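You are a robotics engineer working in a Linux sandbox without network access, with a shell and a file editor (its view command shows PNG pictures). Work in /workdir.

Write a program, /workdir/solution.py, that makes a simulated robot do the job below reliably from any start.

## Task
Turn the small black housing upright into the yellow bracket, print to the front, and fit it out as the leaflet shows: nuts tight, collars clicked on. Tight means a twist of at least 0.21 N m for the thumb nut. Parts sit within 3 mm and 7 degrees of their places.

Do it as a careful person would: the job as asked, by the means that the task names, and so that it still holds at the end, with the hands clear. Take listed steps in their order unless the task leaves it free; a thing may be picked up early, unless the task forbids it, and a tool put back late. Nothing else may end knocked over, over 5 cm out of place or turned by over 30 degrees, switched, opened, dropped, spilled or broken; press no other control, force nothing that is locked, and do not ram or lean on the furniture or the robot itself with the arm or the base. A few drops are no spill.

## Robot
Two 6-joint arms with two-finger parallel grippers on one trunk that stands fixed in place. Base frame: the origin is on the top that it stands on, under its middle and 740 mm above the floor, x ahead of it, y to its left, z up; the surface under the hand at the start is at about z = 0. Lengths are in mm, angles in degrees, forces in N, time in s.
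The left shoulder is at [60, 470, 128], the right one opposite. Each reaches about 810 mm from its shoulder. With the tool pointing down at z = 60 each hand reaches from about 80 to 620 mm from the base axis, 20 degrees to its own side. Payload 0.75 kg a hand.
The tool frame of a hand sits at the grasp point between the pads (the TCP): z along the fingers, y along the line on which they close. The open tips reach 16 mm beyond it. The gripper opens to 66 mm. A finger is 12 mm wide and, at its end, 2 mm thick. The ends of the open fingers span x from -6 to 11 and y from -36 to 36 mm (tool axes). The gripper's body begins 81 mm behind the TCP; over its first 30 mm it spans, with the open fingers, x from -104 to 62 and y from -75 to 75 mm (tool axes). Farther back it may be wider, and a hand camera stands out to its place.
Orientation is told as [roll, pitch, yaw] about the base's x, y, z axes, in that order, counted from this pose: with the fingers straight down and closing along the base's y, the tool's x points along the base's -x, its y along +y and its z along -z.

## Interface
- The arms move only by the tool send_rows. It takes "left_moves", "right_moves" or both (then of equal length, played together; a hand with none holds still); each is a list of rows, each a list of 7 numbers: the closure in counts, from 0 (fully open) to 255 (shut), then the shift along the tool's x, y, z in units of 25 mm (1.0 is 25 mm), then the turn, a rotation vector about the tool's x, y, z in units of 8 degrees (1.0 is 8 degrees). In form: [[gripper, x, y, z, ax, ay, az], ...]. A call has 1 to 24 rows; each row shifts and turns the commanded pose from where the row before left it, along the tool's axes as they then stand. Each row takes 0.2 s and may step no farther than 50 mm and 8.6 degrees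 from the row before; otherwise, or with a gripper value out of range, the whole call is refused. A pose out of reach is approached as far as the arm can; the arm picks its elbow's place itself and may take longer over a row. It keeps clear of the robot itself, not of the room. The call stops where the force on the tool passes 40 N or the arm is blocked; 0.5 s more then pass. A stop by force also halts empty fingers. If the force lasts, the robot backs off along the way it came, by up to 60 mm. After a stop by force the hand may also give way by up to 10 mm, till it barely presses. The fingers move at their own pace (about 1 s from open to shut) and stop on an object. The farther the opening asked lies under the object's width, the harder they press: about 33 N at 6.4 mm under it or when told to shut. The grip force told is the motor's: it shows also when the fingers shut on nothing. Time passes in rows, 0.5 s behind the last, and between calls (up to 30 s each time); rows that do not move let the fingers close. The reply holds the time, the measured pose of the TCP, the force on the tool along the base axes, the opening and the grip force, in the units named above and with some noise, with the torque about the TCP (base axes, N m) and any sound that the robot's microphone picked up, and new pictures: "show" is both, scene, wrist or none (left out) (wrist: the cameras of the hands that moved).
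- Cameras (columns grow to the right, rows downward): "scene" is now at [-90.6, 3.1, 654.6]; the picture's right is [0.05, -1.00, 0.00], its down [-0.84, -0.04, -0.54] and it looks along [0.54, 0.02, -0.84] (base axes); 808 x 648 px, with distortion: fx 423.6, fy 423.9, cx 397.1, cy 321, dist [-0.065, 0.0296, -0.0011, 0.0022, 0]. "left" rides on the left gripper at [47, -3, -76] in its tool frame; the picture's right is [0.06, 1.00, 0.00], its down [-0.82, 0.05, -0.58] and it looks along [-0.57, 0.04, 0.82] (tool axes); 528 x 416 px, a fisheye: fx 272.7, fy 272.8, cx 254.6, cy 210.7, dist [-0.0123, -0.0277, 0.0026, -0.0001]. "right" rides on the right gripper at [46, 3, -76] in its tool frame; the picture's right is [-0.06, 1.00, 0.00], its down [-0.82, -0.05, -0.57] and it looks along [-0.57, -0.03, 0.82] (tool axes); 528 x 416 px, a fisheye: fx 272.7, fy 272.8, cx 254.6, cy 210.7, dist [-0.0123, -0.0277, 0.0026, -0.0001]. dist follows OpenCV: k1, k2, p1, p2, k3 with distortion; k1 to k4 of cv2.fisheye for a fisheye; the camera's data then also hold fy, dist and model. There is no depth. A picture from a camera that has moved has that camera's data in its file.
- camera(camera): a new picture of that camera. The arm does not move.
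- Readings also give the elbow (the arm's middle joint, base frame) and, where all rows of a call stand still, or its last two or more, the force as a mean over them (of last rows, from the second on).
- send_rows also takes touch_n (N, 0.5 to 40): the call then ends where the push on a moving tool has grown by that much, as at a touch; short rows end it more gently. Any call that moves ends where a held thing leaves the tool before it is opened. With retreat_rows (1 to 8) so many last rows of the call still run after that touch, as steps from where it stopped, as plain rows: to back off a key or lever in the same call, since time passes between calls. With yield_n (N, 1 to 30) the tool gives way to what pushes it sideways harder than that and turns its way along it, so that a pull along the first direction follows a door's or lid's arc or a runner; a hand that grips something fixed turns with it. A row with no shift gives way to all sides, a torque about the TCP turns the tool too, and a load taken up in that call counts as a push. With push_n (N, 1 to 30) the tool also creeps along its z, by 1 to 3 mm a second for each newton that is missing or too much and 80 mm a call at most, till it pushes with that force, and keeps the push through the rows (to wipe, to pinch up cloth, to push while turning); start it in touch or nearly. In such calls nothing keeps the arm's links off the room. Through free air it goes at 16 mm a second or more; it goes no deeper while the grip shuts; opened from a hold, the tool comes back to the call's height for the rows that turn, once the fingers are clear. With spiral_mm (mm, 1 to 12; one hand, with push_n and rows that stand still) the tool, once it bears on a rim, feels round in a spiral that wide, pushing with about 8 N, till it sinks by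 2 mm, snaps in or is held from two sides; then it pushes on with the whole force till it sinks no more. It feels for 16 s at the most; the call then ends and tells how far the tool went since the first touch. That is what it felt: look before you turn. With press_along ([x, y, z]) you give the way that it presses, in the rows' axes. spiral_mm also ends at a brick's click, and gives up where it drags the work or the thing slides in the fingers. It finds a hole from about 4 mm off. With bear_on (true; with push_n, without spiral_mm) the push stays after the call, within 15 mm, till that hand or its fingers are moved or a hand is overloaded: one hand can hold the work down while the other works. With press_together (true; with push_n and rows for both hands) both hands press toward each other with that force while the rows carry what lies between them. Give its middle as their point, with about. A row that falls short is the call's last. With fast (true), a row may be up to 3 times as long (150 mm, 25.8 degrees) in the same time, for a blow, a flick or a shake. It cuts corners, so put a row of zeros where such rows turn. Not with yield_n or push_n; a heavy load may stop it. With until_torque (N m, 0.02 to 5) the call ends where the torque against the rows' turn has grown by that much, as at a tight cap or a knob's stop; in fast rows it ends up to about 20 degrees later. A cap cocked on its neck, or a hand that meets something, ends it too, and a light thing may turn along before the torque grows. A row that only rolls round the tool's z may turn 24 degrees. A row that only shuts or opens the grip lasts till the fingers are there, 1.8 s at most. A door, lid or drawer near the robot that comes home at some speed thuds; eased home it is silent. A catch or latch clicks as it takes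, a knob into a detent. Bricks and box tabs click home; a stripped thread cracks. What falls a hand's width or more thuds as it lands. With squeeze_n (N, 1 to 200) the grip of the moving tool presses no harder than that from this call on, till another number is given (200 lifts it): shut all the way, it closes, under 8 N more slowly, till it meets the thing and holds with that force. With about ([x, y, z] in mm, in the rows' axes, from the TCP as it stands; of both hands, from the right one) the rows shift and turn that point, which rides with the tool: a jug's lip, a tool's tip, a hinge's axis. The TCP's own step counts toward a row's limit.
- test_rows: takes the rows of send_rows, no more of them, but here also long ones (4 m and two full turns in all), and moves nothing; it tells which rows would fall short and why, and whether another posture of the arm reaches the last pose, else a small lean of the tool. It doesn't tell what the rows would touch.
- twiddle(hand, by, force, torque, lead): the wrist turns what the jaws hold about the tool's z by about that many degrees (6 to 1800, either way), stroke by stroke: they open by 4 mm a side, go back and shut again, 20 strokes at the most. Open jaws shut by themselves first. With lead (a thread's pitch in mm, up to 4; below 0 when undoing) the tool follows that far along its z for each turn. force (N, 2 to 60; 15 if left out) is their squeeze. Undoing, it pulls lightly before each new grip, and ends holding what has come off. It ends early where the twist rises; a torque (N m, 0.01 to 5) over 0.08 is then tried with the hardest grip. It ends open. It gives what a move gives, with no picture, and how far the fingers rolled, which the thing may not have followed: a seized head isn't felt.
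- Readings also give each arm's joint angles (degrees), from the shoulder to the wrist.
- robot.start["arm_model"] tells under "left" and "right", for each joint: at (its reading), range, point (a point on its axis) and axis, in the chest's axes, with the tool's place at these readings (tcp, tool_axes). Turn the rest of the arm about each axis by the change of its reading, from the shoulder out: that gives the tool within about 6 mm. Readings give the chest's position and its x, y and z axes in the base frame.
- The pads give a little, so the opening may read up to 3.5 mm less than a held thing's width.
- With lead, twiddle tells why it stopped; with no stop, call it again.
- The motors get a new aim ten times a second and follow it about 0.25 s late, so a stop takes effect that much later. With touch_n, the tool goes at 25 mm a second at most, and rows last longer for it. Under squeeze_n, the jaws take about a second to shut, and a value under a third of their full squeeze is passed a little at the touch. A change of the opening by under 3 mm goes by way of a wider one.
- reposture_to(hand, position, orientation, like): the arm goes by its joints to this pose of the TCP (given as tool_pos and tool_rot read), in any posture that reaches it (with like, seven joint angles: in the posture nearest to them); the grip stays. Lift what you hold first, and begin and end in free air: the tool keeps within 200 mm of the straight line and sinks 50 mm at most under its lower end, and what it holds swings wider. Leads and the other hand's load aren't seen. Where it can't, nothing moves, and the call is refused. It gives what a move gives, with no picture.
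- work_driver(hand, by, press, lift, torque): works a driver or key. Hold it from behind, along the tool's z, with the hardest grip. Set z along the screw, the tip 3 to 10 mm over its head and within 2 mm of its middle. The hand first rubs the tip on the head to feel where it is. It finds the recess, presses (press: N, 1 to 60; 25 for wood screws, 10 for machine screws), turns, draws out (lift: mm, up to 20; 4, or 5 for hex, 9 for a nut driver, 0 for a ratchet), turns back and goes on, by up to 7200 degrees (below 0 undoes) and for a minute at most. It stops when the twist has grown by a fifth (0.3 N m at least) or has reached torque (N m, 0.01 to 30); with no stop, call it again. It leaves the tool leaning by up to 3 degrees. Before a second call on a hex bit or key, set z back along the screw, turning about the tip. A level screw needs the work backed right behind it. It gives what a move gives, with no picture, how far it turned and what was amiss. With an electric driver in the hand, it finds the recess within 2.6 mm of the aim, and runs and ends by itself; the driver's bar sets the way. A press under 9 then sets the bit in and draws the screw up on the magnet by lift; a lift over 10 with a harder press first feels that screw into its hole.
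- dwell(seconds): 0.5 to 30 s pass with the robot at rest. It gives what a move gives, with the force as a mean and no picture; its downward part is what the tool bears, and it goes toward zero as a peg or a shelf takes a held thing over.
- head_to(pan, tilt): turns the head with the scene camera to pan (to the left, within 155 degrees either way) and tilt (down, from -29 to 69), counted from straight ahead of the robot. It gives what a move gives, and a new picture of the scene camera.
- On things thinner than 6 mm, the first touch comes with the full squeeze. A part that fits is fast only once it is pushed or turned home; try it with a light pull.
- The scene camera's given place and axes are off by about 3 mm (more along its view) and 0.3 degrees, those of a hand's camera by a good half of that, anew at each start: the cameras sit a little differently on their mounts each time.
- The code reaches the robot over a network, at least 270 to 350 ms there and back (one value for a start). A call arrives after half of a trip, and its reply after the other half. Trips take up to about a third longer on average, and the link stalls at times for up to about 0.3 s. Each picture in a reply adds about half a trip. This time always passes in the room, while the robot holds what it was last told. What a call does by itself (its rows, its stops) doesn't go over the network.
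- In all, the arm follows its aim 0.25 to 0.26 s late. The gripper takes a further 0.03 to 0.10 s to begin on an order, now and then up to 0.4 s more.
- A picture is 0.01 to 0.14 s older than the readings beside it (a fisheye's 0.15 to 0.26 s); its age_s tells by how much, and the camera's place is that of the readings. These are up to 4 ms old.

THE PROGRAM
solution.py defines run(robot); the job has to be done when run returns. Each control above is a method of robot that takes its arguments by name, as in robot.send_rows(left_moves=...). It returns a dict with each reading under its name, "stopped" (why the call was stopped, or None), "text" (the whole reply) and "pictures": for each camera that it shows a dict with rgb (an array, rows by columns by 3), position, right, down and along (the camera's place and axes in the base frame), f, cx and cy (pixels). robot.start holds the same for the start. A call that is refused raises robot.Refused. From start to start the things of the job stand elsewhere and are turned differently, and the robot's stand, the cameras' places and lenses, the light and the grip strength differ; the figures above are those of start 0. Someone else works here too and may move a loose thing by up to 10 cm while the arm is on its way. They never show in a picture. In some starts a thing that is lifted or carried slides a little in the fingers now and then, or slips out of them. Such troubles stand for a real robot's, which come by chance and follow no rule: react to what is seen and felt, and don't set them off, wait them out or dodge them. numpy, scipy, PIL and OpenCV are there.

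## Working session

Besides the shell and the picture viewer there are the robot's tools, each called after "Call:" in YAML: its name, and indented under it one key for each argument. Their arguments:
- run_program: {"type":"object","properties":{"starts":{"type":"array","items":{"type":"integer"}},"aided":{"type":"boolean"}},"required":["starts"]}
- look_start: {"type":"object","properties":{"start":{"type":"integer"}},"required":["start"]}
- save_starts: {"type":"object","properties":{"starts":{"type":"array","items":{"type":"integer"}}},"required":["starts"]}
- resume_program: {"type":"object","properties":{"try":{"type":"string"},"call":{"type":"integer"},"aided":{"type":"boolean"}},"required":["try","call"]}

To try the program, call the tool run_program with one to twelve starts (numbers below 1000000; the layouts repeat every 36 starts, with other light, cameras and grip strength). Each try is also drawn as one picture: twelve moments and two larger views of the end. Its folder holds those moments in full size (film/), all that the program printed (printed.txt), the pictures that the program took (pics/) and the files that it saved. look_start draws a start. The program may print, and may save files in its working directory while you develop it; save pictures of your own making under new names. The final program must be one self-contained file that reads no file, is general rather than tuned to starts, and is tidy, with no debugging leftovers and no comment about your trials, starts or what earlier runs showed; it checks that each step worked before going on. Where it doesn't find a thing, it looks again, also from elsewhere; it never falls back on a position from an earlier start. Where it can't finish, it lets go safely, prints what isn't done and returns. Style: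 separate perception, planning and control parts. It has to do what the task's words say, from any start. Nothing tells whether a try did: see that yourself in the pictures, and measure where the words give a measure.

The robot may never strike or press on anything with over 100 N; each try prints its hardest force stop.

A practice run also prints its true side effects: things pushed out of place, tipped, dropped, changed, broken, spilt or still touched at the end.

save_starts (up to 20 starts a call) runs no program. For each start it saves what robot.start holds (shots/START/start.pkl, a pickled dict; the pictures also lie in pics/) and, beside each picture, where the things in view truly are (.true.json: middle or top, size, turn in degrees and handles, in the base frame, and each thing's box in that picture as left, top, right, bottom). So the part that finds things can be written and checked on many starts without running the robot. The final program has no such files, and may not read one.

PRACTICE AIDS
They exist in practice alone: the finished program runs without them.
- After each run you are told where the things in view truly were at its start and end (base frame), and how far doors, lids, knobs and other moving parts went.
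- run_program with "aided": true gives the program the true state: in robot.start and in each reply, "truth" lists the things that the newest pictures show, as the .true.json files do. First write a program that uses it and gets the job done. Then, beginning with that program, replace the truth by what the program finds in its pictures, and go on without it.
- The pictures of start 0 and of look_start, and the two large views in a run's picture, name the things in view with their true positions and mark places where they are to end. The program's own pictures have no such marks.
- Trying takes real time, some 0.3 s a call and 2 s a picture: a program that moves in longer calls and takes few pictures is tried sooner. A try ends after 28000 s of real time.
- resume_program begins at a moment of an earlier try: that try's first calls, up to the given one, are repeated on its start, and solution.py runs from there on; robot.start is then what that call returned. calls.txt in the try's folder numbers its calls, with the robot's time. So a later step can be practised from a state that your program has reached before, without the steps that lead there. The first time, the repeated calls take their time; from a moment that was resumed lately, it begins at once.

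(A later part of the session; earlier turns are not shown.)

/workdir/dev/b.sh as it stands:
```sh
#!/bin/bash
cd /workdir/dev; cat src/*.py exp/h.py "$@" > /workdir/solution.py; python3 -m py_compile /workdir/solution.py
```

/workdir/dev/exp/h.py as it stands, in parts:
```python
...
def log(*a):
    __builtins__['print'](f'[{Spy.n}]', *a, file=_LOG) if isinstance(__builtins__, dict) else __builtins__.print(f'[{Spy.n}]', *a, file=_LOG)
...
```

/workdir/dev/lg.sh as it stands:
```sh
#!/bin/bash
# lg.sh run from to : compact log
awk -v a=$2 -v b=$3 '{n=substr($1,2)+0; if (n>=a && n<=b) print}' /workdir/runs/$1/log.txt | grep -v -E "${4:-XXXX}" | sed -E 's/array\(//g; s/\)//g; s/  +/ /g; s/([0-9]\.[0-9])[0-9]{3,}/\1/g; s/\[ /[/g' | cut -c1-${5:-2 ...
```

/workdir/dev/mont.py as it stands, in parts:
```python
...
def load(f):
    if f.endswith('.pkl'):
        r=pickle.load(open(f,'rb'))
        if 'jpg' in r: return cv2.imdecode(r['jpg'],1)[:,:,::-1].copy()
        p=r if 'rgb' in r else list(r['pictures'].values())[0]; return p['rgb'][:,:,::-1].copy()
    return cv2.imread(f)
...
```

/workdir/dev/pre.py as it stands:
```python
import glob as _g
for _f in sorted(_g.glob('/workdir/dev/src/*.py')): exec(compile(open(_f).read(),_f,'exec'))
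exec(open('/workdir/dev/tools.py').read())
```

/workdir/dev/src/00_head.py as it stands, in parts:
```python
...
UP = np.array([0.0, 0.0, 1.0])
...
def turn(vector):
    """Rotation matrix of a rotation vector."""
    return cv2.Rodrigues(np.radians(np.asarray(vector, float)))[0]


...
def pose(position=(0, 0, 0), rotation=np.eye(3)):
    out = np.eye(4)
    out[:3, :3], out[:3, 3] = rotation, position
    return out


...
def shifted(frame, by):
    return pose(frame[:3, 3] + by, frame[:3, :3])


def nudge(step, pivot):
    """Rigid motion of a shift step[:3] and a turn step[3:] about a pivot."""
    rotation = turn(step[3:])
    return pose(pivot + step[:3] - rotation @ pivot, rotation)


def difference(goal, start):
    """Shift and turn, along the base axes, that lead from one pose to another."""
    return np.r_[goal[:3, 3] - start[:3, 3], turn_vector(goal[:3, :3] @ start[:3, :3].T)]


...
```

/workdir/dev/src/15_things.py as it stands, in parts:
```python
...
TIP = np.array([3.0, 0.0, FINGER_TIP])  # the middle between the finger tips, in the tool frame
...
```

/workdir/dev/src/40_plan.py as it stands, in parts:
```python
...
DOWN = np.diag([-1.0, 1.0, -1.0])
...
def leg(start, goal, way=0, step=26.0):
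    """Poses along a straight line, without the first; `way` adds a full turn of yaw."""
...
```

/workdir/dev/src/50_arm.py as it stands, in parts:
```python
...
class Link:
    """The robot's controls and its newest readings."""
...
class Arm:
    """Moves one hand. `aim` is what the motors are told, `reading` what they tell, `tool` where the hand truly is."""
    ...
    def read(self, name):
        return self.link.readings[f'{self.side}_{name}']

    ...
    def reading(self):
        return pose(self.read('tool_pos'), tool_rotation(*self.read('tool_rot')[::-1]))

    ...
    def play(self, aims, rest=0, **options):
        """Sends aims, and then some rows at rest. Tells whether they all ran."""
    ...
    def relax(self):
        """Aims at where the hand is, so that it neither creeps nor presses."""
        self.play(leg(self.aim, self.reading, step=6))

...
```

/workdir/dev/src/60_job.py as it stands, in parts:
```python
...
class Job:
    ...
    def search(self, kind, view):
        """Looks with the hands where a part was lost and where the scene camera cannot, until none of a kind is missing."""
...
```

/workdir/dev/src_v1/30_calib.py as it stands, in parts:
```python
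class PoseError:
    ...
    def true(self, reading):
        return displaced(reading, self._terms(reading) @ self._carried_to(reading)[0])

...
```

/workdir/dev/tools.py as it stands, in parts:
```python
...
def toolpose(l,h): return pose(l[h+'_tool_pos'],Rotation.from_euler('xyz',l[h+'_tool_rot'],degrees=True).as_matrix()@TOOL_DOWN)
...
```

```bash
cd /workdir/runs; python3 - <<'E'
import re,glob
for d in sorted(glob.glob('02[89]_*')):
    task='';tr=[]
    for l in open(d+'/log.txt'):
        if m:=re.search(r'TASK (.*) t ',l): task=m[1]
        if m:=re.search(r'\] tip (\S+) \[(.*?)\]',l): v=[float(x) for x in m[2].split()]; tr.append(f'{v[0]:.0f}:{-v[2]:.1f}')
        if m:=re.search(r'\] tipped (\S+) \[(.*?)\]',l): tr.append('|')
        if tr and (m:=re.search(r'\] feel (\d+) \[(.*?)\]',l)): v=[float(x) for x in m[2].split()]; tr.append(f'f{m[1]}={v[2]:.1f}')
        if tr and (m:=re.search(r'\] home \[(.*?)\]',l)): v=[float(x) for x in m[1].split()]; tr.append(f'home {v[2]:.1f}')
        if tr and re.search('confirm|NOT IN|TROUBLE',l): print(d[4:],task[8:],*tr,l.split('] ')[1].strip()[-12:]); tr=[]
E
```

```text
start78 spring -5:1.1 -3:1.8 -1:10.6 | f0=3.7 f0=2.5 home 3.6  spring True
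start78 slider -5:0.0 -4:0.4 -0:2.6 0:6.1 | f0=-0.2 home 0.0  slider True
start78 short spout -4:0.4 -4:0.8 -1:6.6 | f0=0.1 home 0.5 t spout True
start78 tall spout -5:1.8 -3:2.2 0:5.9 | f0=-1.2 home -0.9 l spout True
start79 spring -5:0.7 -2:4.6 -2:12.3 | f0=4.0 f0=4.0 home 4.3  spring True
start79 slider -5:1.2 -3:2.4 -2:8.7 | f0=0.2 home -1.4  slider True
start79 short spout -6:0.7 -5:1.2 -3:7.7 | f0=-0.6 home -0.8 t spout True
start79 tall spout -5:-0.3 -3:1.0 -1:7.6 | f0=0.9 home 0.7 l spout True
start80 spring -3:-2.1 -1:-2.8 3:8.1 | f0=44.1 f1=67.0 f2=60.9 f2=47.9 f2=34.4 f2=19.8 f2=5.9 f2=1.1 f2=1.1 home 1.0  spring True
start80 slider -5:0.4 -3:1.7 -1:5.6 | f0=0.8 home 1.1  slider True
start80 short spout -6:-0.5 -5:0.4 -1:3.7 -1:8.4 | f0=0.7 home 0.6 t spout True
start80 tall spout -6:1.0 -4:1.6 -2:2.3 0:6.4 | f0=-2.7 home -2.9 l spout True
start81 spring -4:0.1 -2:0.4 1:9.8 | f0=42.1 f1=60.9 f1=55.6 f1=44.9 f1=33.4 f1=21.5 f1=9.9 f1=3.2 f1=3.1 home 1.5  spring True
start81 slider -5:-0.1 -3:0.9 -1:5.6 | f0=0.6 home 0.8  slider True
start81 short spout -5:-0.4 -3:-2.1 -0:0.5 2:6.1 | f0=1.1 home 1.2 t spout True
start81 tall spout -5:-0.5 -3:0.4 -2:8.4 | f0=1.3 home 1.2 l spout True
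start82 spring -5:0.9 -3:1.4 -0:9.6 | f0=1.7 f0=1.5 home 2.0  spring True
start82 slider -6:0.9 -3:1.6 -0:4.8 -0:7.5 | f0=-1.7 home -1.6  slider True
start82 short spout -6:0.6 -4:0.8 -2:1.8 0:8.9 | f0=0.8 home 0.7 t spout True
start82 tall spout -6:-1.1 -4:-1.4 -2:-0.9 2:0.2 6:4.3 | f0=-0.2 home -0.1 l spout True
start83 spring -5:0.5 -3:0.9 -1:12.7 | f0=2.1 home 2.8  spring True
start83 slider -5:1.9 -3:4.5 -2:4.3 -1:4.0 2:2.2 5:1.0 | OT IN slider
start83 slider -2:5.6 | f0=2.6 f1=6.2 f2=6.4 f3=10.7 f3=8.6 f3=8.1 f4=10.8 f4=8.0 f4=7.5 f5=5.7 f5=2.4 f5=2.4 f6=2.5 f6=2.4 f7=2.8 f8=7.3 f8=6.2 f9=8.8 f9=5.6 f9=2.4 f9=2.4 f10=3.1 f11=2.3 f11=2.2 f12=7.5 f13=7.8 f13=7.3 OT IN slider
start83 slider -2:4.9 -1:5.7 | f0=2.7 f1=4.0 f1=2.4 f2=6.4 f3=7.8 f3=6.9 f4=7.9 f4=7.0 f5=6.7 f5=2.3 f5=2.2 f6=4.9 f7=6.7 f8=10.0 f8=8.1 f9=8.3 f9=2.4 f9=2.5 f10=4.9 f11=9.0 f11=8.6 f12=10.6 f13=7.8 f13=7.1 OT IN slider
start83 slider -4:1.9 -1:5.6 | f0=2.4 f1=5.8 f1=2.3 f1=2.3 f2=8.0 f2=5.8 f2=5.6 f3=8.1 f3=6.6 f4=7.7 f5=10.2 f5=6.6 f5=2.2 f5=2.2 f6=4.0 f7=7.5 f7=7.5 f8=7.8 f8=5.9 f9=8.8 f10=10.1 f10=5.8 f10=4.0 f11=2.3 f11=2.4 f12=2.4 f13=2.2 OT IN slider
start83 slider -4:1.3 -0:5.4 | f0=7.7 f1=13.1 f2=22.7 f3=24.9 f3=18.1 f3=10.5 f3=2.6 f3=2.4 f4=2.8 f5=6.3 f5=6.0 f6=8.8 f7=8.3 f7=8.2 f8=7.6 f8=6.7 f9=8.4 f10=9.1 f10=7.0 f10=7.1 f11=7.9 f11=7.5 f12=8.3 f12=8.0 f13=5.5 f13=2.3 f13=2.3 OT IN slider
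start83 slider -4:0.1 -2:1.1 2:5.8 | f0=3.9 f1=12.5 f2=25.2 f3=26.7 f3=20.9 f3=14.6 f3=7.9 f3=7.4 f4=7.1 f4=6.5 f5=8.1 f5=2.8 f5=2.4 f6=6.9 f7=11.5 f8=11.8 f8=8.3 f8=7.0 f9=6.7 f10=8.8 f11=10.0 f11=6.9 f11=6.8 f12=6.3 f13=7.1 f13=6.8 OT IN slider
start83 slider -8:0.6 -6:0.6 -2:2.7 -1:5.6 | f0=6.3 f1=12.8 f1=10.0 f1=7.2 f1=5.4 f2=9.8 f2=7.2 f2=7.1 f3=6.5 f3=5.4 f4=7.9 f4=8.0 f5=6.9 f5=6.9 f6=7.1 f6=6.9 f7=7.9 f8=10.8 f8=6.5 f8=6.2 f9=6.8 f10=7.9 f10=6.7 f11=6.5 f11=6.3 f12=7.2 f12=7.0 f13=8.4 f13=6.2 f13=6.0 OT IN slider
start83 slider -3:0.8 -1:2.7 0:5.6 | f0=3.7 f1=13.4 f2=19.4 f2=14.4 f2=10.4 f2=5.6 f2=5.3 f3=9.0 f3=5.8 f3=5.7 f4=6.0 f4=6.1 f5=6.2 f5=6.1 f6=8.8 f6=6.0 f6=5.9 f7=6.2 f7=6.4 f8=6.2 f8=5.7 f9=7.6 f9=6.0 f10=10.9 f10=8.0 f10=6.1 f11=8.4 f11=6.0 f11=6.0 f12=6.3 f12=6.2 f13=6.3 f13=5.7 OT IN slider
start83 slider -4:1.8 -3:2.0 -0:5.5 | f0=2.8 f1=4.4 f1=2.7 f2=6.9 f3=9.6 f3=6.5 f3=6.5 f4=6.5 f5=10.5 f6=14.2 f6=6.1 f6=5.7 f7=6.7 f7=6.5 f8=6.8 f8=6.1 f9=6.6 f9=6.5 f10=6.6 f10=6.6 f11=6.4 f11=6.5 f12=6.6 f12=6.5 f13=6.5 f13=6.1 OT IN slider
start83 slider -4:0.9 -1:3.2 -1:5.0 -1:4.7 3:2.6 6:1.4 | OT IN slider
start83 slider -4:0.7 -2:4.0 -2:3.5 -1:3.3 2:2.7 4:2.0 10:1.3 | OT IN slider
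start83 slider -5:0.3 -4:-0.2 -2:0.2 -0:8.0 | f0=0.1 home 0.2  slider True
start83 short spout -5:-0.4 -4:-0.6 -0:2.8 -0:7.6 | f0=1.2 home 1.1 t spout True
start83 tall spout -5:2.2 -4:7.9 | f0=-0.2 home 0.3 l spout True
start84 spring -5:1.2 -4:1.9 -1:9.4 | f0=10.6 f0=2.6 f0=2.4 home 2.5  spring True
start84 slider -6:0.9 -4:1.9 -1:5.8 | f0=-0.1 home 0.1  slider True
start84 short spout -7:0.7 -6:1.1 -2:2.4 -1:8.7 | f0=-0.3 home -0.3 t spout True
start84 tall spout -3:0.4 1:5.4 | f0=11.9 f1=19.4 f1=14.2 f1=11.7 f1=11.4 f2=11.0 f3=12.4 f3=9.7 f3=5.0 f3=1.4 f3=-0.5 home 2.0 l spout True
start85 spring -4:1.6 -2:3.5 -2:12.9 | f0=1.3 f0=1.1 home 2.2  spring True
start85 slider -3:1.0 -1:3.4 -0:5.1 | f0=1.0 home 1.5  slider True
start85 short spout -6:-1.1 -6:-0.9 -3:0.2 -0:6.1 | f0=1.4 home 1.3 t spout True
start85 tall spout -6:1.2 -3:2.9 -2:7.3 | f0=0.1 home -0.5 l spout True
start86 spring -5:0.6 -4:1.1 -1:7.5 | f0=8.4 f0=1.0 f0=1.0 home 1.9  spring True
start86 slider -5:1.1 -4:1.8 -1:5.5 | f0=0.7 home 0.7  slider True
start86 short spout -5:0.1 -4:0.7 -1:7.6 | f0=0.8 home 0.7 t spout True
start86 tall spout -5:1.4 -3:2.2 -2:8.4 | f0=-0.2 home -0.3 l spout True
```

```bash
cd /workdir/runs; n=$(grep -n "feel 0 .* 44.1" 028_start80/log.txt | cut -d: -f1); sed -n "$((n-14)),$((n+12))p" 028_start80/log.txt | cut -c1-200;  echo; n=$(grep -n "feel 0 .* 11.9" 029_start84/log.txt | tail -1| cut -d: -f1); sed -n "$((n-12)),$((n+22))p" 029_start84/log.txt | cut -c1-200; echo; cd ../dev;  ./lg.sh 029_start83 470 530 'localise|silh|edges|seat' 200 | head -60
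```

```text
[381]    lower 50 [0.7 0.6 6.1] [ 1.  -0.2  0.3]
[382]    lower 44 [ 1.5 -0.2  0.4] [ 0.2 -0.2 -0.3]
[384] localise 0.98 226 [ 0.  0.  0. -0. -0.  0.]
[384] load 0.66 [0.4 0.4 0. ] [-0.6  0.1 -0.1]
[384] seat 0.71 62 [ 0.6  0.1  0.  -0.  -0.   0.2]
[385]    lower 10 [0.8 0.1 0.2] [-0.   0.1 -0.1]
[386]    lower 4 [ 0.  -0.4  0.4] [-0.4 -0.  -0.1]
[388] tip 0 [-3.  -0.9  2.1] F [-2.8, 4.3, -3.0]
[389] tip 0 [-1.1 -1.4  2.8] F [-2.7, 4.4, -3.4]
[390] tip 0 [ 3.3 -1.  -8.1] F [-1.3, 0.8, -1.1]
[390] tipped 0 [ 3.3 -1.  -8.1] F [-1.3, 0.8, -1.1]
[394] localise 1.0 229 [-0.1  0.2  0.  -0.1 -0.  -0. ]
[394] load 0.63 [-0.1  0.1 -0.1] [-0.3 -0.9 -0.1]
[395]    lower 29.39654905240502 [-0.  -0.9 14.7] [-0.4 -0.2  0.1]
[395] feel 0 [-0.  -0.9 44.1] F [3.4, -5.0, 1.2]
[397]    lower 62.3387645744026 [-0.7 -0.5  4.7] [ 0.6  0.3 -0.2]
[397] feel 1 [-0.7 -0.5 67. ] F [2.6, -3.2, 1.6]
[399]    lower 67.9312571596237 [ 1.1 -1.3 -7. ] [-0.7 -0.2 -0.3]
[399] feel 2 [ 0.5 -0.8 60.9] F [3.6, -5.1, 2.8]
[400]    lower 55.41384251956214 [ 0.6 -1.4 -7.5] [-0.9 -0.2 -0.5]
[400] feel 2 [-0.  -0.9 47.9] F [3.5, -4.6, 2.3]
[401]    lower 40.919037433886615 [ 0.3 -1.1 -6.5] [-0.9 -0.1 -0.4]
[401] feel 2 [-0.3 -0.6 34.4] F [3.1, -4.0, 1.4]
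[402]    lower 26.43928656441446 [ 0.7 -1.  -6.6] [-0.9  0.  -0.5]
[402] feel 2 [ 0.1 -0.5 19.8] F [3.5, -5.3, 2.0]
[403]    lower 11.807401742556607 [ 0.6 -0.9 -5.9] [-0.8  0.  -0.5]
[403] feel 2 [ 0.  -0.3  5.9] F [3.1, -5.5, 0.9]

[590]    lower 26 [-0.3  0.7 -1.4] [0.  0.  0.1]
[592] localise 0.99 198 [ 0.1 -0.6  0.5  0.1  0.  -0.1]
[592] load 0.95 [ 0.7 -0.  -2.1] [-0.2 -1.8 -0.1]
[592] seat 0.8 16 [ 0.2 -0.3  0.   0.   0.  -0.2]
[593]    lower 10 [ 0.2 -0.1  0.3] [-0.   0.2 -0. ]
[594]    lower 4 [-0.1  0.8  1.7] [ 0.2 -0.1  0.1]
[595] tip 0 [-3.3  1.4 -0.4] F [0.1, 1.9, 8.1]
[596] tip 0 [ 0.6  1.  -5.4] F [0.6, 3.8, 2.1]
[596] tipped 0 [ 0.6  1.  -5.4] F [0.6, 3.8, 2.1]
[600] localise 0.99 197 [ 0.  -0.3  0.4  0.1 -0.   0. ]
[600] load 0.93 [0.1 0.1 0.3] [ 0.1 -0.2  0.1]
[601]    lower 6.971067528800859 [-2.8 -1.3  4.9] [ 0.1 -0.5  0. ]
[601] feel 0 [-2.8 -1.3 11.9] F [0.0, 0.2, -1.4]
[603]    lower 22.48613265021359 [ 0.4  0.6 -3.1] [ 0.2 -0.7  0.1]
[603] feel 1 [ 0.4  0.6 19.4] F [-1.4, -4.1, -1.5]
[604]    lower 13.901792416034112 [1.5 2.1 0.3] [ 0.3 -1.   0.5]
[604] feel 1 [ 1.5  2.1 14.2] F [0.1, 0.9, 2.0]
[605]    lower 7.1548651335996 [1.2 2.2 4.5] [ 0.3 -1.   0.6]
[605] feel 1 [ 1.2  2.2 11.7] F [1.1, 0.1, 13.6]
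[606]    lower 3.6606729425512867 [1.1 2.1 7.7] [ 0.2 -0.9  0.6]
[606] feel 1 [ 1.1  2.1 11.4] F [1.0, -1.1, 15.2]
[608]    lower 7.636733367552779 [0.8 1.1 3.4] [-0.4  0.4  0.3]
[608] feel 2 [ 0.3  1.7 11. ] F [1.6, 6.6, 3.2]
[610]    lower 13.0472987795672 [ 0.7  0.7 -0.6] [-0.2  0.2  0.2]
[610] feel 3 [ 0.8 -0.4 12.4] F [1.2, 6.0, 2.8]
[611]    lower 6.942885839232844 [0.2 1.9 2.8] [-0.2  0.5  0.2]
[611] feel 3 [0.3 0.7 9.7] F [2.2, 6.7, 2.7]
[612]    lower 2.699885184126259 [0.4 1.4 2.3] [-0.2  0.4  0.3]
[612] feel 3 [0.5 0.3 5. ] F [1.6, 9.1, 2.1]
[613]    lower -2.0 [0.7 1.8 3.4] [-0.3  0.4 -0. ]
[613] feel 3 [0.8 0.6 1.4] F [1.0, 7.7, 2.1]
[614]    lower -2.0 [0.2 1.4 1.5] [-0.4  0.7 -0. ]
[614] feel 3 [ 0.3  0.3 -0.5] F [1.6, 7.9, 1.7]
[617] localise 0.98 199 [-0.7 -0.2 -0.3  0.  -0.1 -0. ]
[617] load 0.91 [0.1 0.1 0.2] [ 0.1 -0.4  0.1]

[470] NOT IN slider
[474] load 0.4 [-4.5 -0.2 -0.1] [0.1 -16.7 0. ]
[474] TROUBLE fit the slider there is no clear route
[477] load 0.44 [-1. 0.2 0.2] [-0.3 -11.5 -0.1]
[480] load 0.42 [-0.7 0.2 2.5] [-0. -0.9 -0. ]
[481] lower 14 [0.1 0.7 -0.5] [0.2 0.2 -0.3]
[482] lower 6 [1.2 -0.6 1.5] [-0.2 -0.2 -0.1]
[484] down [0.5 0.9 -4.9 0.2 -0.1 -0.1] [1.4, -1.4, 3.1]
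[491] SURVEY collar[471. -390.] collar[424. -261.] spout[131. -267.] spout[476. 106.] slider[132. 125.] [561.4 -171.2]
[491] PLAN slider [132. 125.3 0. ] [('left', [-15., 22., -0.], [304.7, -20. , 178.5], 25]
[494] measure slider [-2.1 -0.8 -0.1 0. -0. 0. ]
[495] lower 12 [0.1 4. -1.8] [-0.2 0.8 0.1]
[496] lower 4 [-0.3 0.7 -1.5] [0.1 0.1 0.2]
[497] lower 0 [0.2 1.6 -1. ] [-0.1 0.5 0.2]
[498] lower 0 [-0.4 0.7 -2. ] [-0.1 0.5 -0.5]
[500] closed 20.8 [0.4 -0.3 1.9 -0.6 0.1 -0.5]
[504] load 0.81 [-0.9 -0.1 0.2] [0. 0.1 -0. ]
[505] lower 25.5 [-1.4 0.7 -0.5] [0.4 -0.4 -0.1]
[506] lower 19.5 [-0.4 0.1 0.3] [0.1 0.3 0. ]
[508] load 0.89 [-0.7 -0.1 -0.3] [0. 0.1 -0. ]
[509] lower 10 [1.5 0.5 -0.1] [-0.3 0.1 -0.1]
[510] lower 4 [0. 0. -2.3] [0.6 -0. 0.1]
[512] tip 0 [-2.3 -1.2 -5.6] F [5.9, -7.4, 12.0]
[512] tipped 0 [-2.3 -1.2 -5.6] F [5.9, -7.4, 12.0]
[516] load 0.96 [-0.4 -0. -0.3] [-0. -0.1 -0. ]
[517] lower -1.2 [-0.2 0.1 3.9] [0.1 0.7 0.2]
[517] feel 0 [-0.2 0.1 2.6] F [4.6, -9.7, 3.4]
[519] lower 2.5 [-1.2 0. 3.6] [-0. 0.2 -0.2]
[519] feel 1 [-1.2 0. 6.2] F [0.4, -2.7, 4.3]
[521] lower 2.6 [-0.8 -0.3 3.7] [0.2 -0.2 0.6]
[521] feel 2 [-1.4 0.3 6.4] F [-2.4, 1.2, 1.6]
[523] lower 8.4 [0.7 -0.4 2.3] [0.1 -0.1 -0.1]
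[523] feel 3 [0.8 -1.5 10.7] F [0.2, -0.6, 0.5]
[524] lower 5.1 [-0.1 -1.1 3.4] [0.5 -0. 0. ]
[524] feel 3 [-0. -2.3 8.6] F [0.5, 0.4, 1.9]
[525] lower 1.5 [0.2 -0.9 6.5] [0.5 0.1 0.1]
[525] feel 3 [0.3 -2.1 8.1] F [-0.3, -1.4, 9.8]
[527] lower 10.6 [0.6 0.6 0.1] [-0. 0.1 -0.2]
[527] feel 4 [1.4 1.7 10.8] F [3.0, -7.5, 2.5]
[528] lower 5.2 [-0.5 0.1 2.7] [-0.4 0.2 -0.1]
[528] feel 4 [0.3 1.2 8. ] F [2.4, -7.9, 2.4]
[529] lower 1.0 [-0.6 -0.3 6.4] [-1.1 0.7 -0.1]
[529] feel 4 [0.2 0.8 7.5] F [1.3, -6.6, 4.6]
```

```bash
cd /workdir/dev; cat > t57.py <<'E'
exec(open('pre.py').read())
run,a0,a1=sys.argv[1],int(sys.argv[2]),int(sys.argv[3])
C=pickle.load(open(f'/workdir/runs/{run}/calls.pkl','rb'))['calls']
np.set_printoptions(precision=1)
prev=None
for k,name,a,r in C:
    if name!='send_rows': continue
    if a0<=k<=a1:
        side='left' if 'left_moves' in a else 'right'
        T0=T=toolpose(prev,side)
        for row in a[side+'_moves']: T=T@pose(np.array(row[1:4])*25,turn(np.array(row[4:])*8))
        extra=[l[:110] for l in r['text'].split('\n') if l.strip() and not l.startswith(('t:', 'left_', 'right_', 'chest', 'head pan', 'left joints allow', 'right joints allow', 'stops so far'))]
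        print(k,len(a[side+'_moves']),'push' if 'push_n' in a else '    ','cmd',difference(T,T0),'got',difference(toolpose(r,side),T0),'F',r[side+'_force'],'dj',np.array(r[side+'_joint angles'])[[0,1,3]]-np.array(prev[side+'_joint angles'])[[0,1,3]],'dt',round(r['t']-prev['t'],1),*extra)
    prev=r
E
python3 t57.py 028_start80 383 402; echo; python3 t57.py 029_start84 593 606; echo;  python3 t57.py 029_start86 425 445 | head -0; python3 t57.py 029_start82 426 438
```

```text
383 2      cmd [-1.1  1.2 10.  -0.9 -0.9  0.1] got [-0.2  0.3  0.5  0.1  0.1 -0. ] F [-0.6, 1.6, -2.1] dj [ 0.   0.  -0.1] dt 1.4
385 3      cmd [-2.2 -4.2 -8.   6.3 -6.1 -0. ] got [-2.1 -2.1 -1.6  5.4 -6.5  0.1] F [-1.2, 1.6, -1.5] dj [ 4.   0.8 -1.4] dt 3.6
386 2      cmd [ -0.8  -0.4 -10.    0.8   0.4  -0.1] got [-0.6 -0.9 -5.9  0.4  0.2 -0. ] F [-0.3, -0.2, 0.6] dj [0.2 0.2 0.8] dt 1.3
387 9 push cmd [0. 0. 0. 0. 0. 0.] got [-1.1 -0.4 -3.6  0.4  0.2 -0.1] F [-2.0, 2.3, 0.0] dj [0.1 0.1 0.5] dt 2.7
388 6 push cmd [0. 0. 0. 0. 0. 0.] got [-0.7 -0.2  1.3 -0.1  0.1  0. ] F [-2.8, 4.3, -3.0] dj [ 0.1 -0.1 -0.2] dt 2.0
389 8 push cmd [-2. -2.  0.  0.  0.  0.] got [-1.8 -1.   0.7 -0.1 -0.1  0. ] F [-2.7, 4.4, -3.4] dj [ 0.3  0.1 -0.1] dt 2.5
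390 8 push cmd [-2. -2.  0.  0.  0.  0.] got [ -2.4  -3.8 -11.    0.5   0.5  -0.1] F [-1.3, 0.8, -1.1] dj [0.4 0.5 1.2] dt 2.5
391 2      cmd [-2.6  0.2 10.5 -0.4  0.2 -0.2] got [-0.6  0.9  7.7 -0.1 -0.1 -0.1] F [-2.3, 2.4, -3.1] dj [ 0.   0.  -1.5] dt 1.2
392 5 push cmd [ 5.2  5.3 -0.6 -6.4  6.4 -0. ] got [  6.7   2.9 -16.8  -5.    6.7   0.2] F [3.2, -4.6, 1.1] dj [-4.5 -0.6  4.8] dt 1.9
393 2      cmd [ 0.9 -1.6  8.3  1.3  0.3  0. ] got [-0.9  1.1 17.8 -0.3 -0.1 -0. ] F [-1.6, 2.7, -2.2] dj [ 0.   0.  -3.4] dt 1.3
395 2      cmd [-2.1  5.3 20.2 -3.6 -0.7  0.1] got [-0.1  0.9 10.6 -2.1 -0.1  0. ] F [3.4, -5.0, 1.2] dj [-0.6 -1.4  0.3] dt 3.0
396 2      cmd [ 0.2 -0.5 22.7 -0.2 -0.2  0.3] got [-1.2  1.9 22.3 -0.7 -0.5  0.4] F [-0.1, 0.6, -2.3] dj [ 0.   0.  -4.2] dt 1.3
397 2      cmd [ 0.8 -0.3 -4.  -0.1  0.1 -0.2] got [ 0.1 -0.6  0.6 -0.3  0.3  0.1] F [2.6, -3.2, 1.6] dj [-0.2 -0.1 -0.1] dt 1.5
398 2      cmd [ 3.6 -3.5 -4.6  2.   1.1  0.2] got [ 1.9  0.2  4.9  0.9  0.3 -0.3] F [-3.5, 4.2, -3.7] dj [ 0.   1.5 -3.2] dt 1.3
399 2      cmd [-4.5  2.9  3.  -1.1 -0.8 -0.2] got [ -0.2  -1.5 -11.    0.3   0.2   0.2] F [3.6, -5.1, 2.8] dj [0.1 0.  2.1] dt 1.3
400 2      cmd [  0.6   0.5 -12.4  -0.1   0.2   0.1] got [ -0.3  -0.3 -13.    0.2   0.2   0.1] F [3.5, -4.6, 2.3] dj [ 0.  -0.5  3.4] dt 1.3
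401 2      cmd [  0.2   0.4 -14.4  -0.    0.1   0.1] got [ -0.1   0.3 -13.5  -0.1   0.1  -0.1] F [3.1, -4.0, 1.4] dj [ 0.  -0.6  3.4] dt 1.3
402 2      cmd [  0.6   0.7 -14.7   0.2  -0.2   0. ] got [  0.5   0.  -14.7  -0.1   0.1  -0. ] F [3.5, -5.3, 2.0] dj [-0.1 -0.4  3.5] dt 1.3

593 3      cmd [-0.4  3.2 -8.7 -9.3 -2.  -0.2] got [-0.3  1.   1.9 -8.2 -2.1 -0.1] F [-1.5, -7.4, -3.6] dj [  1.5   8.4 -16.6] dt 2.8
594 2      cmd [ -0.2   0.4 -10.5  -1.    0.1  -0. ] got [-0.2  1.1 -4.7 -0.3  0.1 -0. ] F [0.5, 1.0, 2.2] dj [0.1 0.4 0.3] dt 1.2
595 9 push cmd [0. 0. 0. 0. 0. 0.] got [-1.7  0.6 -6.2 -0.1 -0.   0. ] F [0.1, 1.9, 8.1] dj [ 0.2 -0.4  1.8] dt 2.7
596 8 push cmd [-0.7  2.7  0.1  0.   0.   0. ] got [-0.6  3.9 -5.  -0.   0.1 -0.1] F [0.6, 3.8, 2.1] dj [ 0.1  0.9 -0.5] dt 2.4
597 3      cmd [-1.3 -0.3 13.4  1.3 -0.1 -0. ] got [-0.3 -0.4  3.8  0.  -0.2 -0.1] F [-0.7, -4.4, -3.3] dj [ 0.1  0.  -0.8] dt 1.5
598 5 push cmd [ 1.6 -6.  -0.9  8.7  2.3  0. ] got [  1.5  -4.1 -11.7   7.3   2.3  -0. ] F [2.3, 4.2, 4.3] dj [-1.7 -8.6 18.6] dt 1.8
599 1      cmd [-0.4  1.6  4.7 -1.4 -0.2 -0.1] got [-0.1 -1.2 12.2  0.1 -0.2 -0.1] F [-1.6, -4.5, -2.9] dj [ 0.  -0.1 -2.3] dt 1.1
601 2      cmd [-1.8 -3.4 16.7  1.  -1.3  0.6] got [-3.3 -0.9  1.  -0.5 -0.8  0.4] F [0.0, 0.2, -1.4] dj [ 0.6  0.  -0.3] dt 2.3
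602 2      cmd [ 2.3  4.  -8.2 -1.7  0.8 -0.2] got [-0.6  0.5 14.6  0.3  0.1  0.4] F [-1.7, -6.4, -2.4] dj [ 0.1  0.5 -3.5] dt 1.2
603 2      cmd [ 3.7  1.4 -7.7 -0.4  0.2 -0.4] got [ 3.9  1.7 -7.  -0.5  0.1 -0.4] F [-1.4, -4.1, -1.5] dj [-0.4  0.7 -0.1] dt 1.2
604 2      cmd [ 0.2  0.6 -8.5 -1.   0.2 -0. ] got [ 1.1  1.7 -5.2 -0.3  0.1 -0.3] F [0.1, 0.9, 2.0] dj [0.  0.6 0.1] dt 1.3
605 2      cmd [-0.9  0.7 -6.8 -0.7  0.2  0.1] got [-0.3  0.1 -2.5  0.  -0.  -0.1] F [1.1, 0.1, 13.6] dj [0.  0.  0.5] dt 1.4
606 2      cmd [ 0.5 -0.1 -3.5 -0.  -0.  -0. ] got [-0.1 -0.2 -0.3  0.1  0.  -0. ] F [1.0, -1.1, 15.2] dj [ 0.  -0.3  0.5] dt 1.3

426 3      cmd [-4.5  5.3  7.7 -9.9 -5.9 -1.9] got [-1.2  3.3 -2.7 -8.8 -5.5 -1.9] F [3.9, -4.6, 1.3] dj [  0.1 -10.3  16.9] dt 7.0
427 2      cmd [-0.7 -0.1 -3.3 -0.4 -0.2  0.2] got [-1.1 -0.1 -2.9 -0.6 -0.1 -0.1] F [3.3, -5.8, 2.0] dj [ 0.  -0.6  1.4] dt 1.3
428 9 push cmd [0. 0. 0. 0. 0. 0.] got [-0.2  0.6 -5.5 -0.3 -0.2 -0. ] F [1.6, -3.4, 3.7] dj [ 0.  -0.6  1.9] dt 2.7
429 6 push cmd [0. 0. 0. 0. 0. 0.] got [ 0.   0.1  0.  -0.2 -0.1 -0. ] F [2.5, -3.6, 4.0] dj [-0.1 -0.1  0.3] dt 2.1
430 8 push cmd [-1.4  2.4  0.   0.   0.   0. ] got [-1.   1.7 -0.6 -0.2  0.1 -0. ] F [2.9, -5.5, 4.7] dj [-0.1 -0.6  0.9] dt 2.5
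431 8 push cmd [-1.4  2.4 -0.   0.   0.   0. ] got [-0.9  2.  -8.2  0.5  0.1  0. ] F [1.7, -6.1, 2.5] dj [ 0.1 -0.2  1.9] dt 2.5
432 2      cmd [ 2.7 -1.8 -5.9  0.4  0.2 -0. ] got [ 0.2 -0.5 -1.1 -0.1 -0.2  0. ] F [-1.7, -0.8, -1.3] dj [0.  0.  0.3] dt 1.3
433 5 push cmd [ 3.6 -6.2  0.1  7.8  4.5  0. ] got [ 2.1 -3.7 -0.4  6.7  4.2  0.1] F [-1.9, 2.7, -2.2] dj [  0.    7.1 -11.1] dt 1.9
434 1      cmd [-1.3  2.  -1.3 -1.2 -0.5  0.1] got [  0.7  -0.4 -10.    0.2   0.   -0.1] F [1.1, -3.7, 1.8] dj [0.  0.  1.9] dt 1.1
436 2      cmd [  2.4  -6.4 -21.2   6.1   2.    1.2] got [ 1.  -3.5 -9.8  4.5  1.5  1.1] F [-2.9, 5.8, 0.6] dj [ 0.5  4.6 -5.2] dt 6.5
437 2      cmd [ 0.2 -0.2 -9.7  0.  -0.  -0.2] got [ 0.1  0.  -0.2 -0.5 -0.4 -0.1] F [-0.3, 0.8, 18.3] dj [ 0.1 -0.6  0.9] dt 1.4
438 2      cmd [-0.8  2.9 10.7 -1.9 -1.  -0.2] got [-0.2  0.3  0.  -0.9 -0.6 -0.1] F [1.5, -3.7, 11.2] dj [ 0.  -1.   1.7] dt 1.3Exception ignored on flushing sys.stdout:
BrokenPipeError: [Errno 32] Broken pipe
```

```bash
cd /workdir/dev; python3 - <<'E'
import json
for t in json.load(open('/workdir/shots/0/pics/000_scene.true.json'))['things']: print(t['name'],t.get('centre'))
E
cat > exp/push.py <<'E'

def experiment(robot):
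    link = Link(robot); arm = Arm(link, 'right'); arm.closure = 255
    def J(): return np.array(arm.read('joint angles'))[[0, 1, 3, 5]]
    def mv(d, rest=0, **o):
        arm.play([shifted(arm.aim, np.array(d, float))], rest, **o)
    def push(n, rows=None, f=2.5):
        z = arm.reading[2, 3]
        arm.play(rows or [], n, push_n=f, press_along=[float(v) for v in -arm.reading[2, :3]])
        log('   push', n, 'got', round(arm.reading[2, 3] - z, 1), 'z', round(arm.reading[2, 3], 1), 'aim-read', arm.aim[:3, 3] - arm.reading[:3, 3], arm.read('force'))
    def rest():
        z = arm.reading[2, 3]; arm.play([], 2); log('   rest got', round(arm.reading[2, 3] - z, 1), arm.read('force'))
    for P in PLACES:
        ref = pose([*P, 110], DOWN)
        def home():
            arm.play(leg(arm.aim, shifted(ref, -45 * UP))); arm.play(leg(arm.aim, ref), 1); return arm.reading[:3, 3].copy()
        arm.play(leg(arm.aim, shifted(ref, 100 * UP)))
        r0 = home(); log('REF', r0)
        def back(name):
            z = arm.reading[2, 3]; az = arm.aim[2, 3]
            arm.play([shifted(arm.aim, 30 * UP)]); arm.play(leg(arm.aim, shifted(ref, 30 * UP)), 1); arm.play(leg(arm.aim, shifted(ref, 70 * UP)), 1)
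            r = arm.reading[:3, 3] - r1
            arm.aim = shifted(arm.aim, r[2] * UP)
            log('RESULT', name, 'creep kept', r, 'true aim - reading at end', round(az + r[2] - z, 1))
        arm.play(leg(arm.aim, shifted(ref, 70 * UP)), 1); r1 = arm.reading[:3, 3].copy()
        def down_to(h):
            arm.play(leg(arm.aim, shifted(ref, -50 * UP)), 1)
            mv([0, 0, h + 16 - arm.reading[2, 3]], 1); log('   at', round(arm.reading[2, 3], 1), 'aim-read', arm.aim[:3, 3] - arm.reading[:3, 3], arm.read('force'))
        down_to(50); rest(); back('none')
        down_to(60); push(5); rest(); back('air, lead down')
        down_to(60); arm.relax(); push(5); rest(); back('air, relaxed')
        down_to(8); push(9); push(6); rest(); back('contact, lead down')
        down_to(8); push(9); push(8); push(8); push(8); back('contact long')
        down_to(10); arm.relax(); push(5); rest(); back('contact short relaxed')
        down_to(8); push(9); push(0, [arm.aim @ nudge(np.r_[0, 0, 0, 0, 1.8 * k, 0], TIP) for k in range(1, 6)]); rest(); back('contact turn')
        down_to(8); push(9); push(0, [arm.aim @ nudge(np.r_[0, 0, 0, 0, -1.8 * k, 0], TIP) for k in range(1, 6)]); rest(); back('contact turn other')
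E
```

```text
small black housing [348.0, 332.0, 19.0]
green spring [472.0, 182.0, 23.0]
white slider [194.0, 165.0, 7.0]
toe clamp [397.0, 63.0, 6.0]
grey hose spout [182.0, -120.0, 25.0]
toe clamp [527.0, -281.0, 6.0]
grey hose spout [464.0, 91.0, 25.0]
thumb nut [181.0, -223.0, 8.0]
orange collar [346.0, -143.0, 10.0]
thumb nut [270.0, -254.0, 8.0]
orange collar [297.0, -338.0, 10.0]
leaflet [611.0, 41.0, 133.0]
```

```bash
cd /workdir/dev; echo "PLACES=[(400,-70),(400,-420)]" >> exp/push.py; ./b.sh exp/push.py
```

```text
(no output)
```

Call:
run_program:
  starts: [0]
  aided: true

```text
start 0: the program ran to its end; ended at 225 s after 132 calls; force stops 0; side effects: none; picture: runs/030_start0/film.png
truly, at the start (base frame, mm): small black housing middle [348.0, 332.0, 19.0], turned -86.0 degrees; green spring middle [472.0, 182.0, 23.0], turned 52.0 degrees; white slider middle [194.0, 165.0, 7.0], turned -53.0 degrees; toe clamp middle [397.0, 63.0, 6.0], turned 110.0 degrees; grey hose spout middle [182.0, -120.0, 25.0], turned -46.0 degrees; toe clamp middle [527.0, -281.0, 6.0], turned 19.0 degrees; grey hose spout middle [464.0, 91.0, 25.0], turned 99.0 degrees; thumb nut middle [181.0, -223.0, 8.0], turned 100.0 degrees; orange collar middle [346.0, -143.0, 10.0], turned -87.0 degrees; thumb nut middle [270.0, -254.0, 8.0], turned 48.0 degrees; orange collar middle [297.0, -338.0, 10.0], turned -133.0 degrees; leaflet middle [611.0, 41.0, 133.0], turned -89.0 degrees
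truly, at the end (base frame, mm): small black housing middle [348.0, 332.0, 19.0], turned -86.0 degrees; green spring middle [472.0, 182.0, 23.0], turned 52.0 degrees; white slider middle [194.0, 165.0, 7.0], turned -53.0 degrees; toe clamp middle [397.0, 63.0, 6.0], turned 110.0 degrees; grey hose spout middle [182.0, -120.0, 25.0], turned -46.0 degrees; toe clamp middle [527.0, -281.0, 6.0], turned 19.0 degrees; grey hose spout middle [464.0, 91.0, 25.0], turned 99.0 degrees; thumb nut middle [181.0, -223.0, 8.0], turned 100.0 degrees; orange collar middle [346.0, -143.0, 10.0], turned -87.0 degrees; thumb nut middle [270.0, -254.0, 8.0], turned 48.0 degrees; orange collar middle [297.0, -338.0, 10.0], turned -133.0 degrees; leaflet middle [611.0, 41.0, 133.0], turned -89.0 degrees
```

```bash
cut -c1-170 /workdir/runs/030_start0/log.txt
```

```text
[3] REF [398.4 -71.3  92.9]
[6]    at 66.7 aim-read [-1.8 -1.9 -8. ] [0.9, 1.6, 1.6]
[7]    rest got -0.4 [-0.5, 0.5, 0.8]
[10] RESULT none creep kept [-0.1 -0.5  0.2] true aim - reading at end -7.4
[12]    at 68.6 aim-read [0.3 0.6 1.4] [-3.0, -3.8, -0.8]
[13]    push 5 got -1.4 z 67.2 aim-read [-1.3 -1.6  2.8] [1.1, 0.2, 2.0]
[14]    rest got -0.4 [-0.7, 0.1, 1.8]
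[17] RESULT air, lead down creep kept [ -0.8  -0.4 -16.4] true aim - reading at end -13.2
[19]    at 71.3 aim-read [-0.4 -0.3 -7.1] [-2.5, -3.2, -1.3]
[21]    push 5 got -1.8 z 74.1 aim-read [-1.9 -2.  -2.8] [1.2, 1.2, 1.3]
[22]    rest got -1.3 [1.5, 0.9, 0.6]
[25] RESULT air, relaxed creep kept [ 0.  -0.9 -8.3] true aim - reading at end -9.8
[27]    at 21.6 aim-read [ -3.6  -2.7 -10.3] [1.3, 0.7, 1.7]
[28]    push 9 got -6.1 z 15.5 aim-read [-3.1 -2.1 -4.2] [0.5, -0.7, 4.3]
[29]    push 6 got -0.1 z 15.4 aim-read [-2.8 -1.8 -4.1] [-1.3, -0.8, 5.6]
[30]    rest got 0.0 [-1.0, -1.6, 5.1]
[33] RESULT contact, lead down creep kept [ 1.  -0.1 -1.2] true aim - reading at end -5.3
[35]    at 27.1 aim-read [-1.6 -1.7 -8.9] [0.4, 1.4, 2.8]
[36]    push 9 got -11.5 z 15.6 aim-read [-0.6 -0.9  2.6] [-3.2, -2.8, 11.9]
[37]    push 8 got 0.0 z 15.6 aim-read [-0.6 -0.9  2.6] [-0.7, -1.6, 8.0]
[38]    push 8 got 0.0 z 15.6 aim-read [-0.6 -0.9  2.6] [-1.0, -1.4, 8.6]
[39]    push 8 got 0.0 z 15.6 aim-read [-0.3 -0.6  2.6] [0.3, -0.6, 7.5]
[42] RESULT contact long creep kept [ -1.2  -0.7 -13.8] true aim - reading at end -11.2
[44]    at 28.1 aim-read [ -1.6  -1.9 -12.9] [-0.7, 0.3, 1.1]
[46]    push 5 got -0.8 z 27.2 aim-read [-0.6 -1.8  0.9] [2.3, 2.2, 0.5]
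[47]    rest got -0.5 [1.4, 1.5, 1.0]
[50] RESULT contact short relaxed creep kept [ -1.1  -0.1 -10.5] true aim - reading at end -9.1
[52]    at 24.9 aim-read [ -2.   -3.1 -11.4] [0.5, 0.9, 1.9]
[53]    push 9 got -9.3 z 15.6 aim-read [-1.7 -3.  -2.1] [-0.1, 0.0, 7.4]
[54]    push 0 got -0.5 z 15.1 aim-read [ 0.1 -2.  -2.3] [-5.3, -5.7, 5.0]
[55]    rest got 0.0 [-5.7, -6.1, 5.7]
[58] RESULT contact turn creep kept [ -0.9   0.  -17.2] true aim - reading at end -19.5
[60]    at 31.1 aim-read [ -0.2  -1.8 -17.8] [2.2, 0.9, 1.6]
[61]    push 9 got -15.6 z 15.5 aim-read [-0.2 -1.4 -2.2] [-1.6, -2.1, 12.9]
[62]    push 0 got 1.7 z 17.2 aim-read [ 0.3 -1.9 -3.6] [3.0, 5.4, 5.4]
[63]    rest got 0.0 [2.6, 5.9, 5.4]
[66] RESULT contact turn other creep kept [-2.9 -2.3 10.9] true aim - reading at end 7.3
[69] REF [ 395.4 -419.9   92.8]
[72]    at 58.5 aim-read [3.3 0.9 9.1] [-0.3, -0.6, -0.7]
[73]    rest got 0.1 [-0.6, -0.6, -1.0]
[76] RESULT none creep kept [ 0.  -1.6 -0.1] true aim - reading at end 8.9
[78]    at 62.1 aim-read [ 6.  -0.1 16. ] [-0.2, -0.5, -2.1]
[79]    push 5 got 0.6 z 62.7 aim-read [ 3.4 -0.7 15.4] [1.3, 0.2, 0.0]
[80]    rest got 0.1 [1.3, 0.1, -0.5]
[83] RESULT air, lead down creep kept [-0.4  0.8 -3.6] true aim - reading at end 11.7
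[85]    at 60.0 aim-read [ 6.4 -0.1 18.2] [-0.6, 0.6, -2.6]
[87]    push 5 got -3.8 z 51.9 aim-read [ 0.7 -1.6  8.1] [1.4, -0.2, 1.2]
[88]    rest got -0.3 [0.0, 0.6, 1.8]
[91] RESULT air, relaxed creep kept [-0.2  0.2 -5.9] true aim - reading at end 2.5
[93]    at 22.7 aim-read [-0.3 -0.3  3. ] [0.6, 0.3, 2.0]
[94]    push 9 got -6.5 z 16.2 aim-read [ 0.  -0.4  9.5] [-1.7, -1.6, 12.8]
[95]    push 6 got 0.3 z 16.5 aim-read [ 2.2 -0.7  9.2] [0.0, -0.5, 0.0]
[96]    rest got 0.0 [-1.0, -1.0, 2.0]
[99] RESULT contact, lead down creep kept [-2.3  0.7 -3.5] true aim - reading at end 5.7
[101]    at 23.0 aim-read [-1.1 -0.2  3.1] [0.2, 0.4, 1.1]
[102]    push 9 got -6.7 z 16.3 aim-read [-0.8 -0.3  9.8] [-0.3, -1.6, 10.9]
[103]    push 8 got -0.2 z 16.1 aim-read [ 0.7 -0.2 10. ] [-1.0, -0.8, 4.0]
[104]    push 8 got 0.0 z 16.1 aim-read [ 0.7 -0.2 10. ] [-0.6, -0.9, 4.0]
[105]    push 8 got 0.0 z 16.1 aim-read [ 0.7 -0.2 10. ] [-0.2, -1.3, 5.3]
[108] RESULT contact long creep kept [ 0.6 -0.4 -4.9] true aim - reading at end 5.1
[110]    at 25.4 aim-read [0.8 0.2 3.6] [0.5, 0.4, 1.2]
[112]    push 5 got -4.5 z 16.8 aim-read [ 0.7 -1.1  8.6] [-0.1, 0.6, 2.1]
[113]    rest got -0.3 [-0.8, -0.8, 0.5]
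[116] RESULT contact short relaxed creep kept [-1.9 -2.7 -6.6] true aim - reading at end 2.3
[118]    at 23.9 aim-read [-0.8  0.4  1.5] [1.1, -0.1, 2.5]
[119]    push 9 got -7.7 z 16.2 aim-read [-0.9  0.5  9.2] [-0.9, -1.4, 11.0]
[120]    push 0 got -0.7 z 15.5 aim-read [3.5 0.3 9.2] [-4.1, -0.5, 5.7]
[121]    rest got 0.0 [-5.3, -1.0, 5.5]
[124] RESULT contact turn creep kept [-1.2 -1.9 -5.4] true aim - reading at end 3.8
[126]    at 23.8 aim-read [1.6 1.9 2.5] [0.6, -0.7, 2.1]
[127]    push 9 got -7.5 z 16.3 aim-read [ 1.2  1.3 10. ] [-1.4, -2.0, 15.8]
[128]    push 0 got 1.9 z 18.2 aim-read [1.4 1.3 8.4] [4.4, 0.0, 4.6]
[129]    rest got 0.0 [4.1, -0.3, 5.9]
[132] RESULT contact turn other creep kept [-3.2 -2.7 -1.2] true aim - reading at end 7.2
[132] END cpu 2
```

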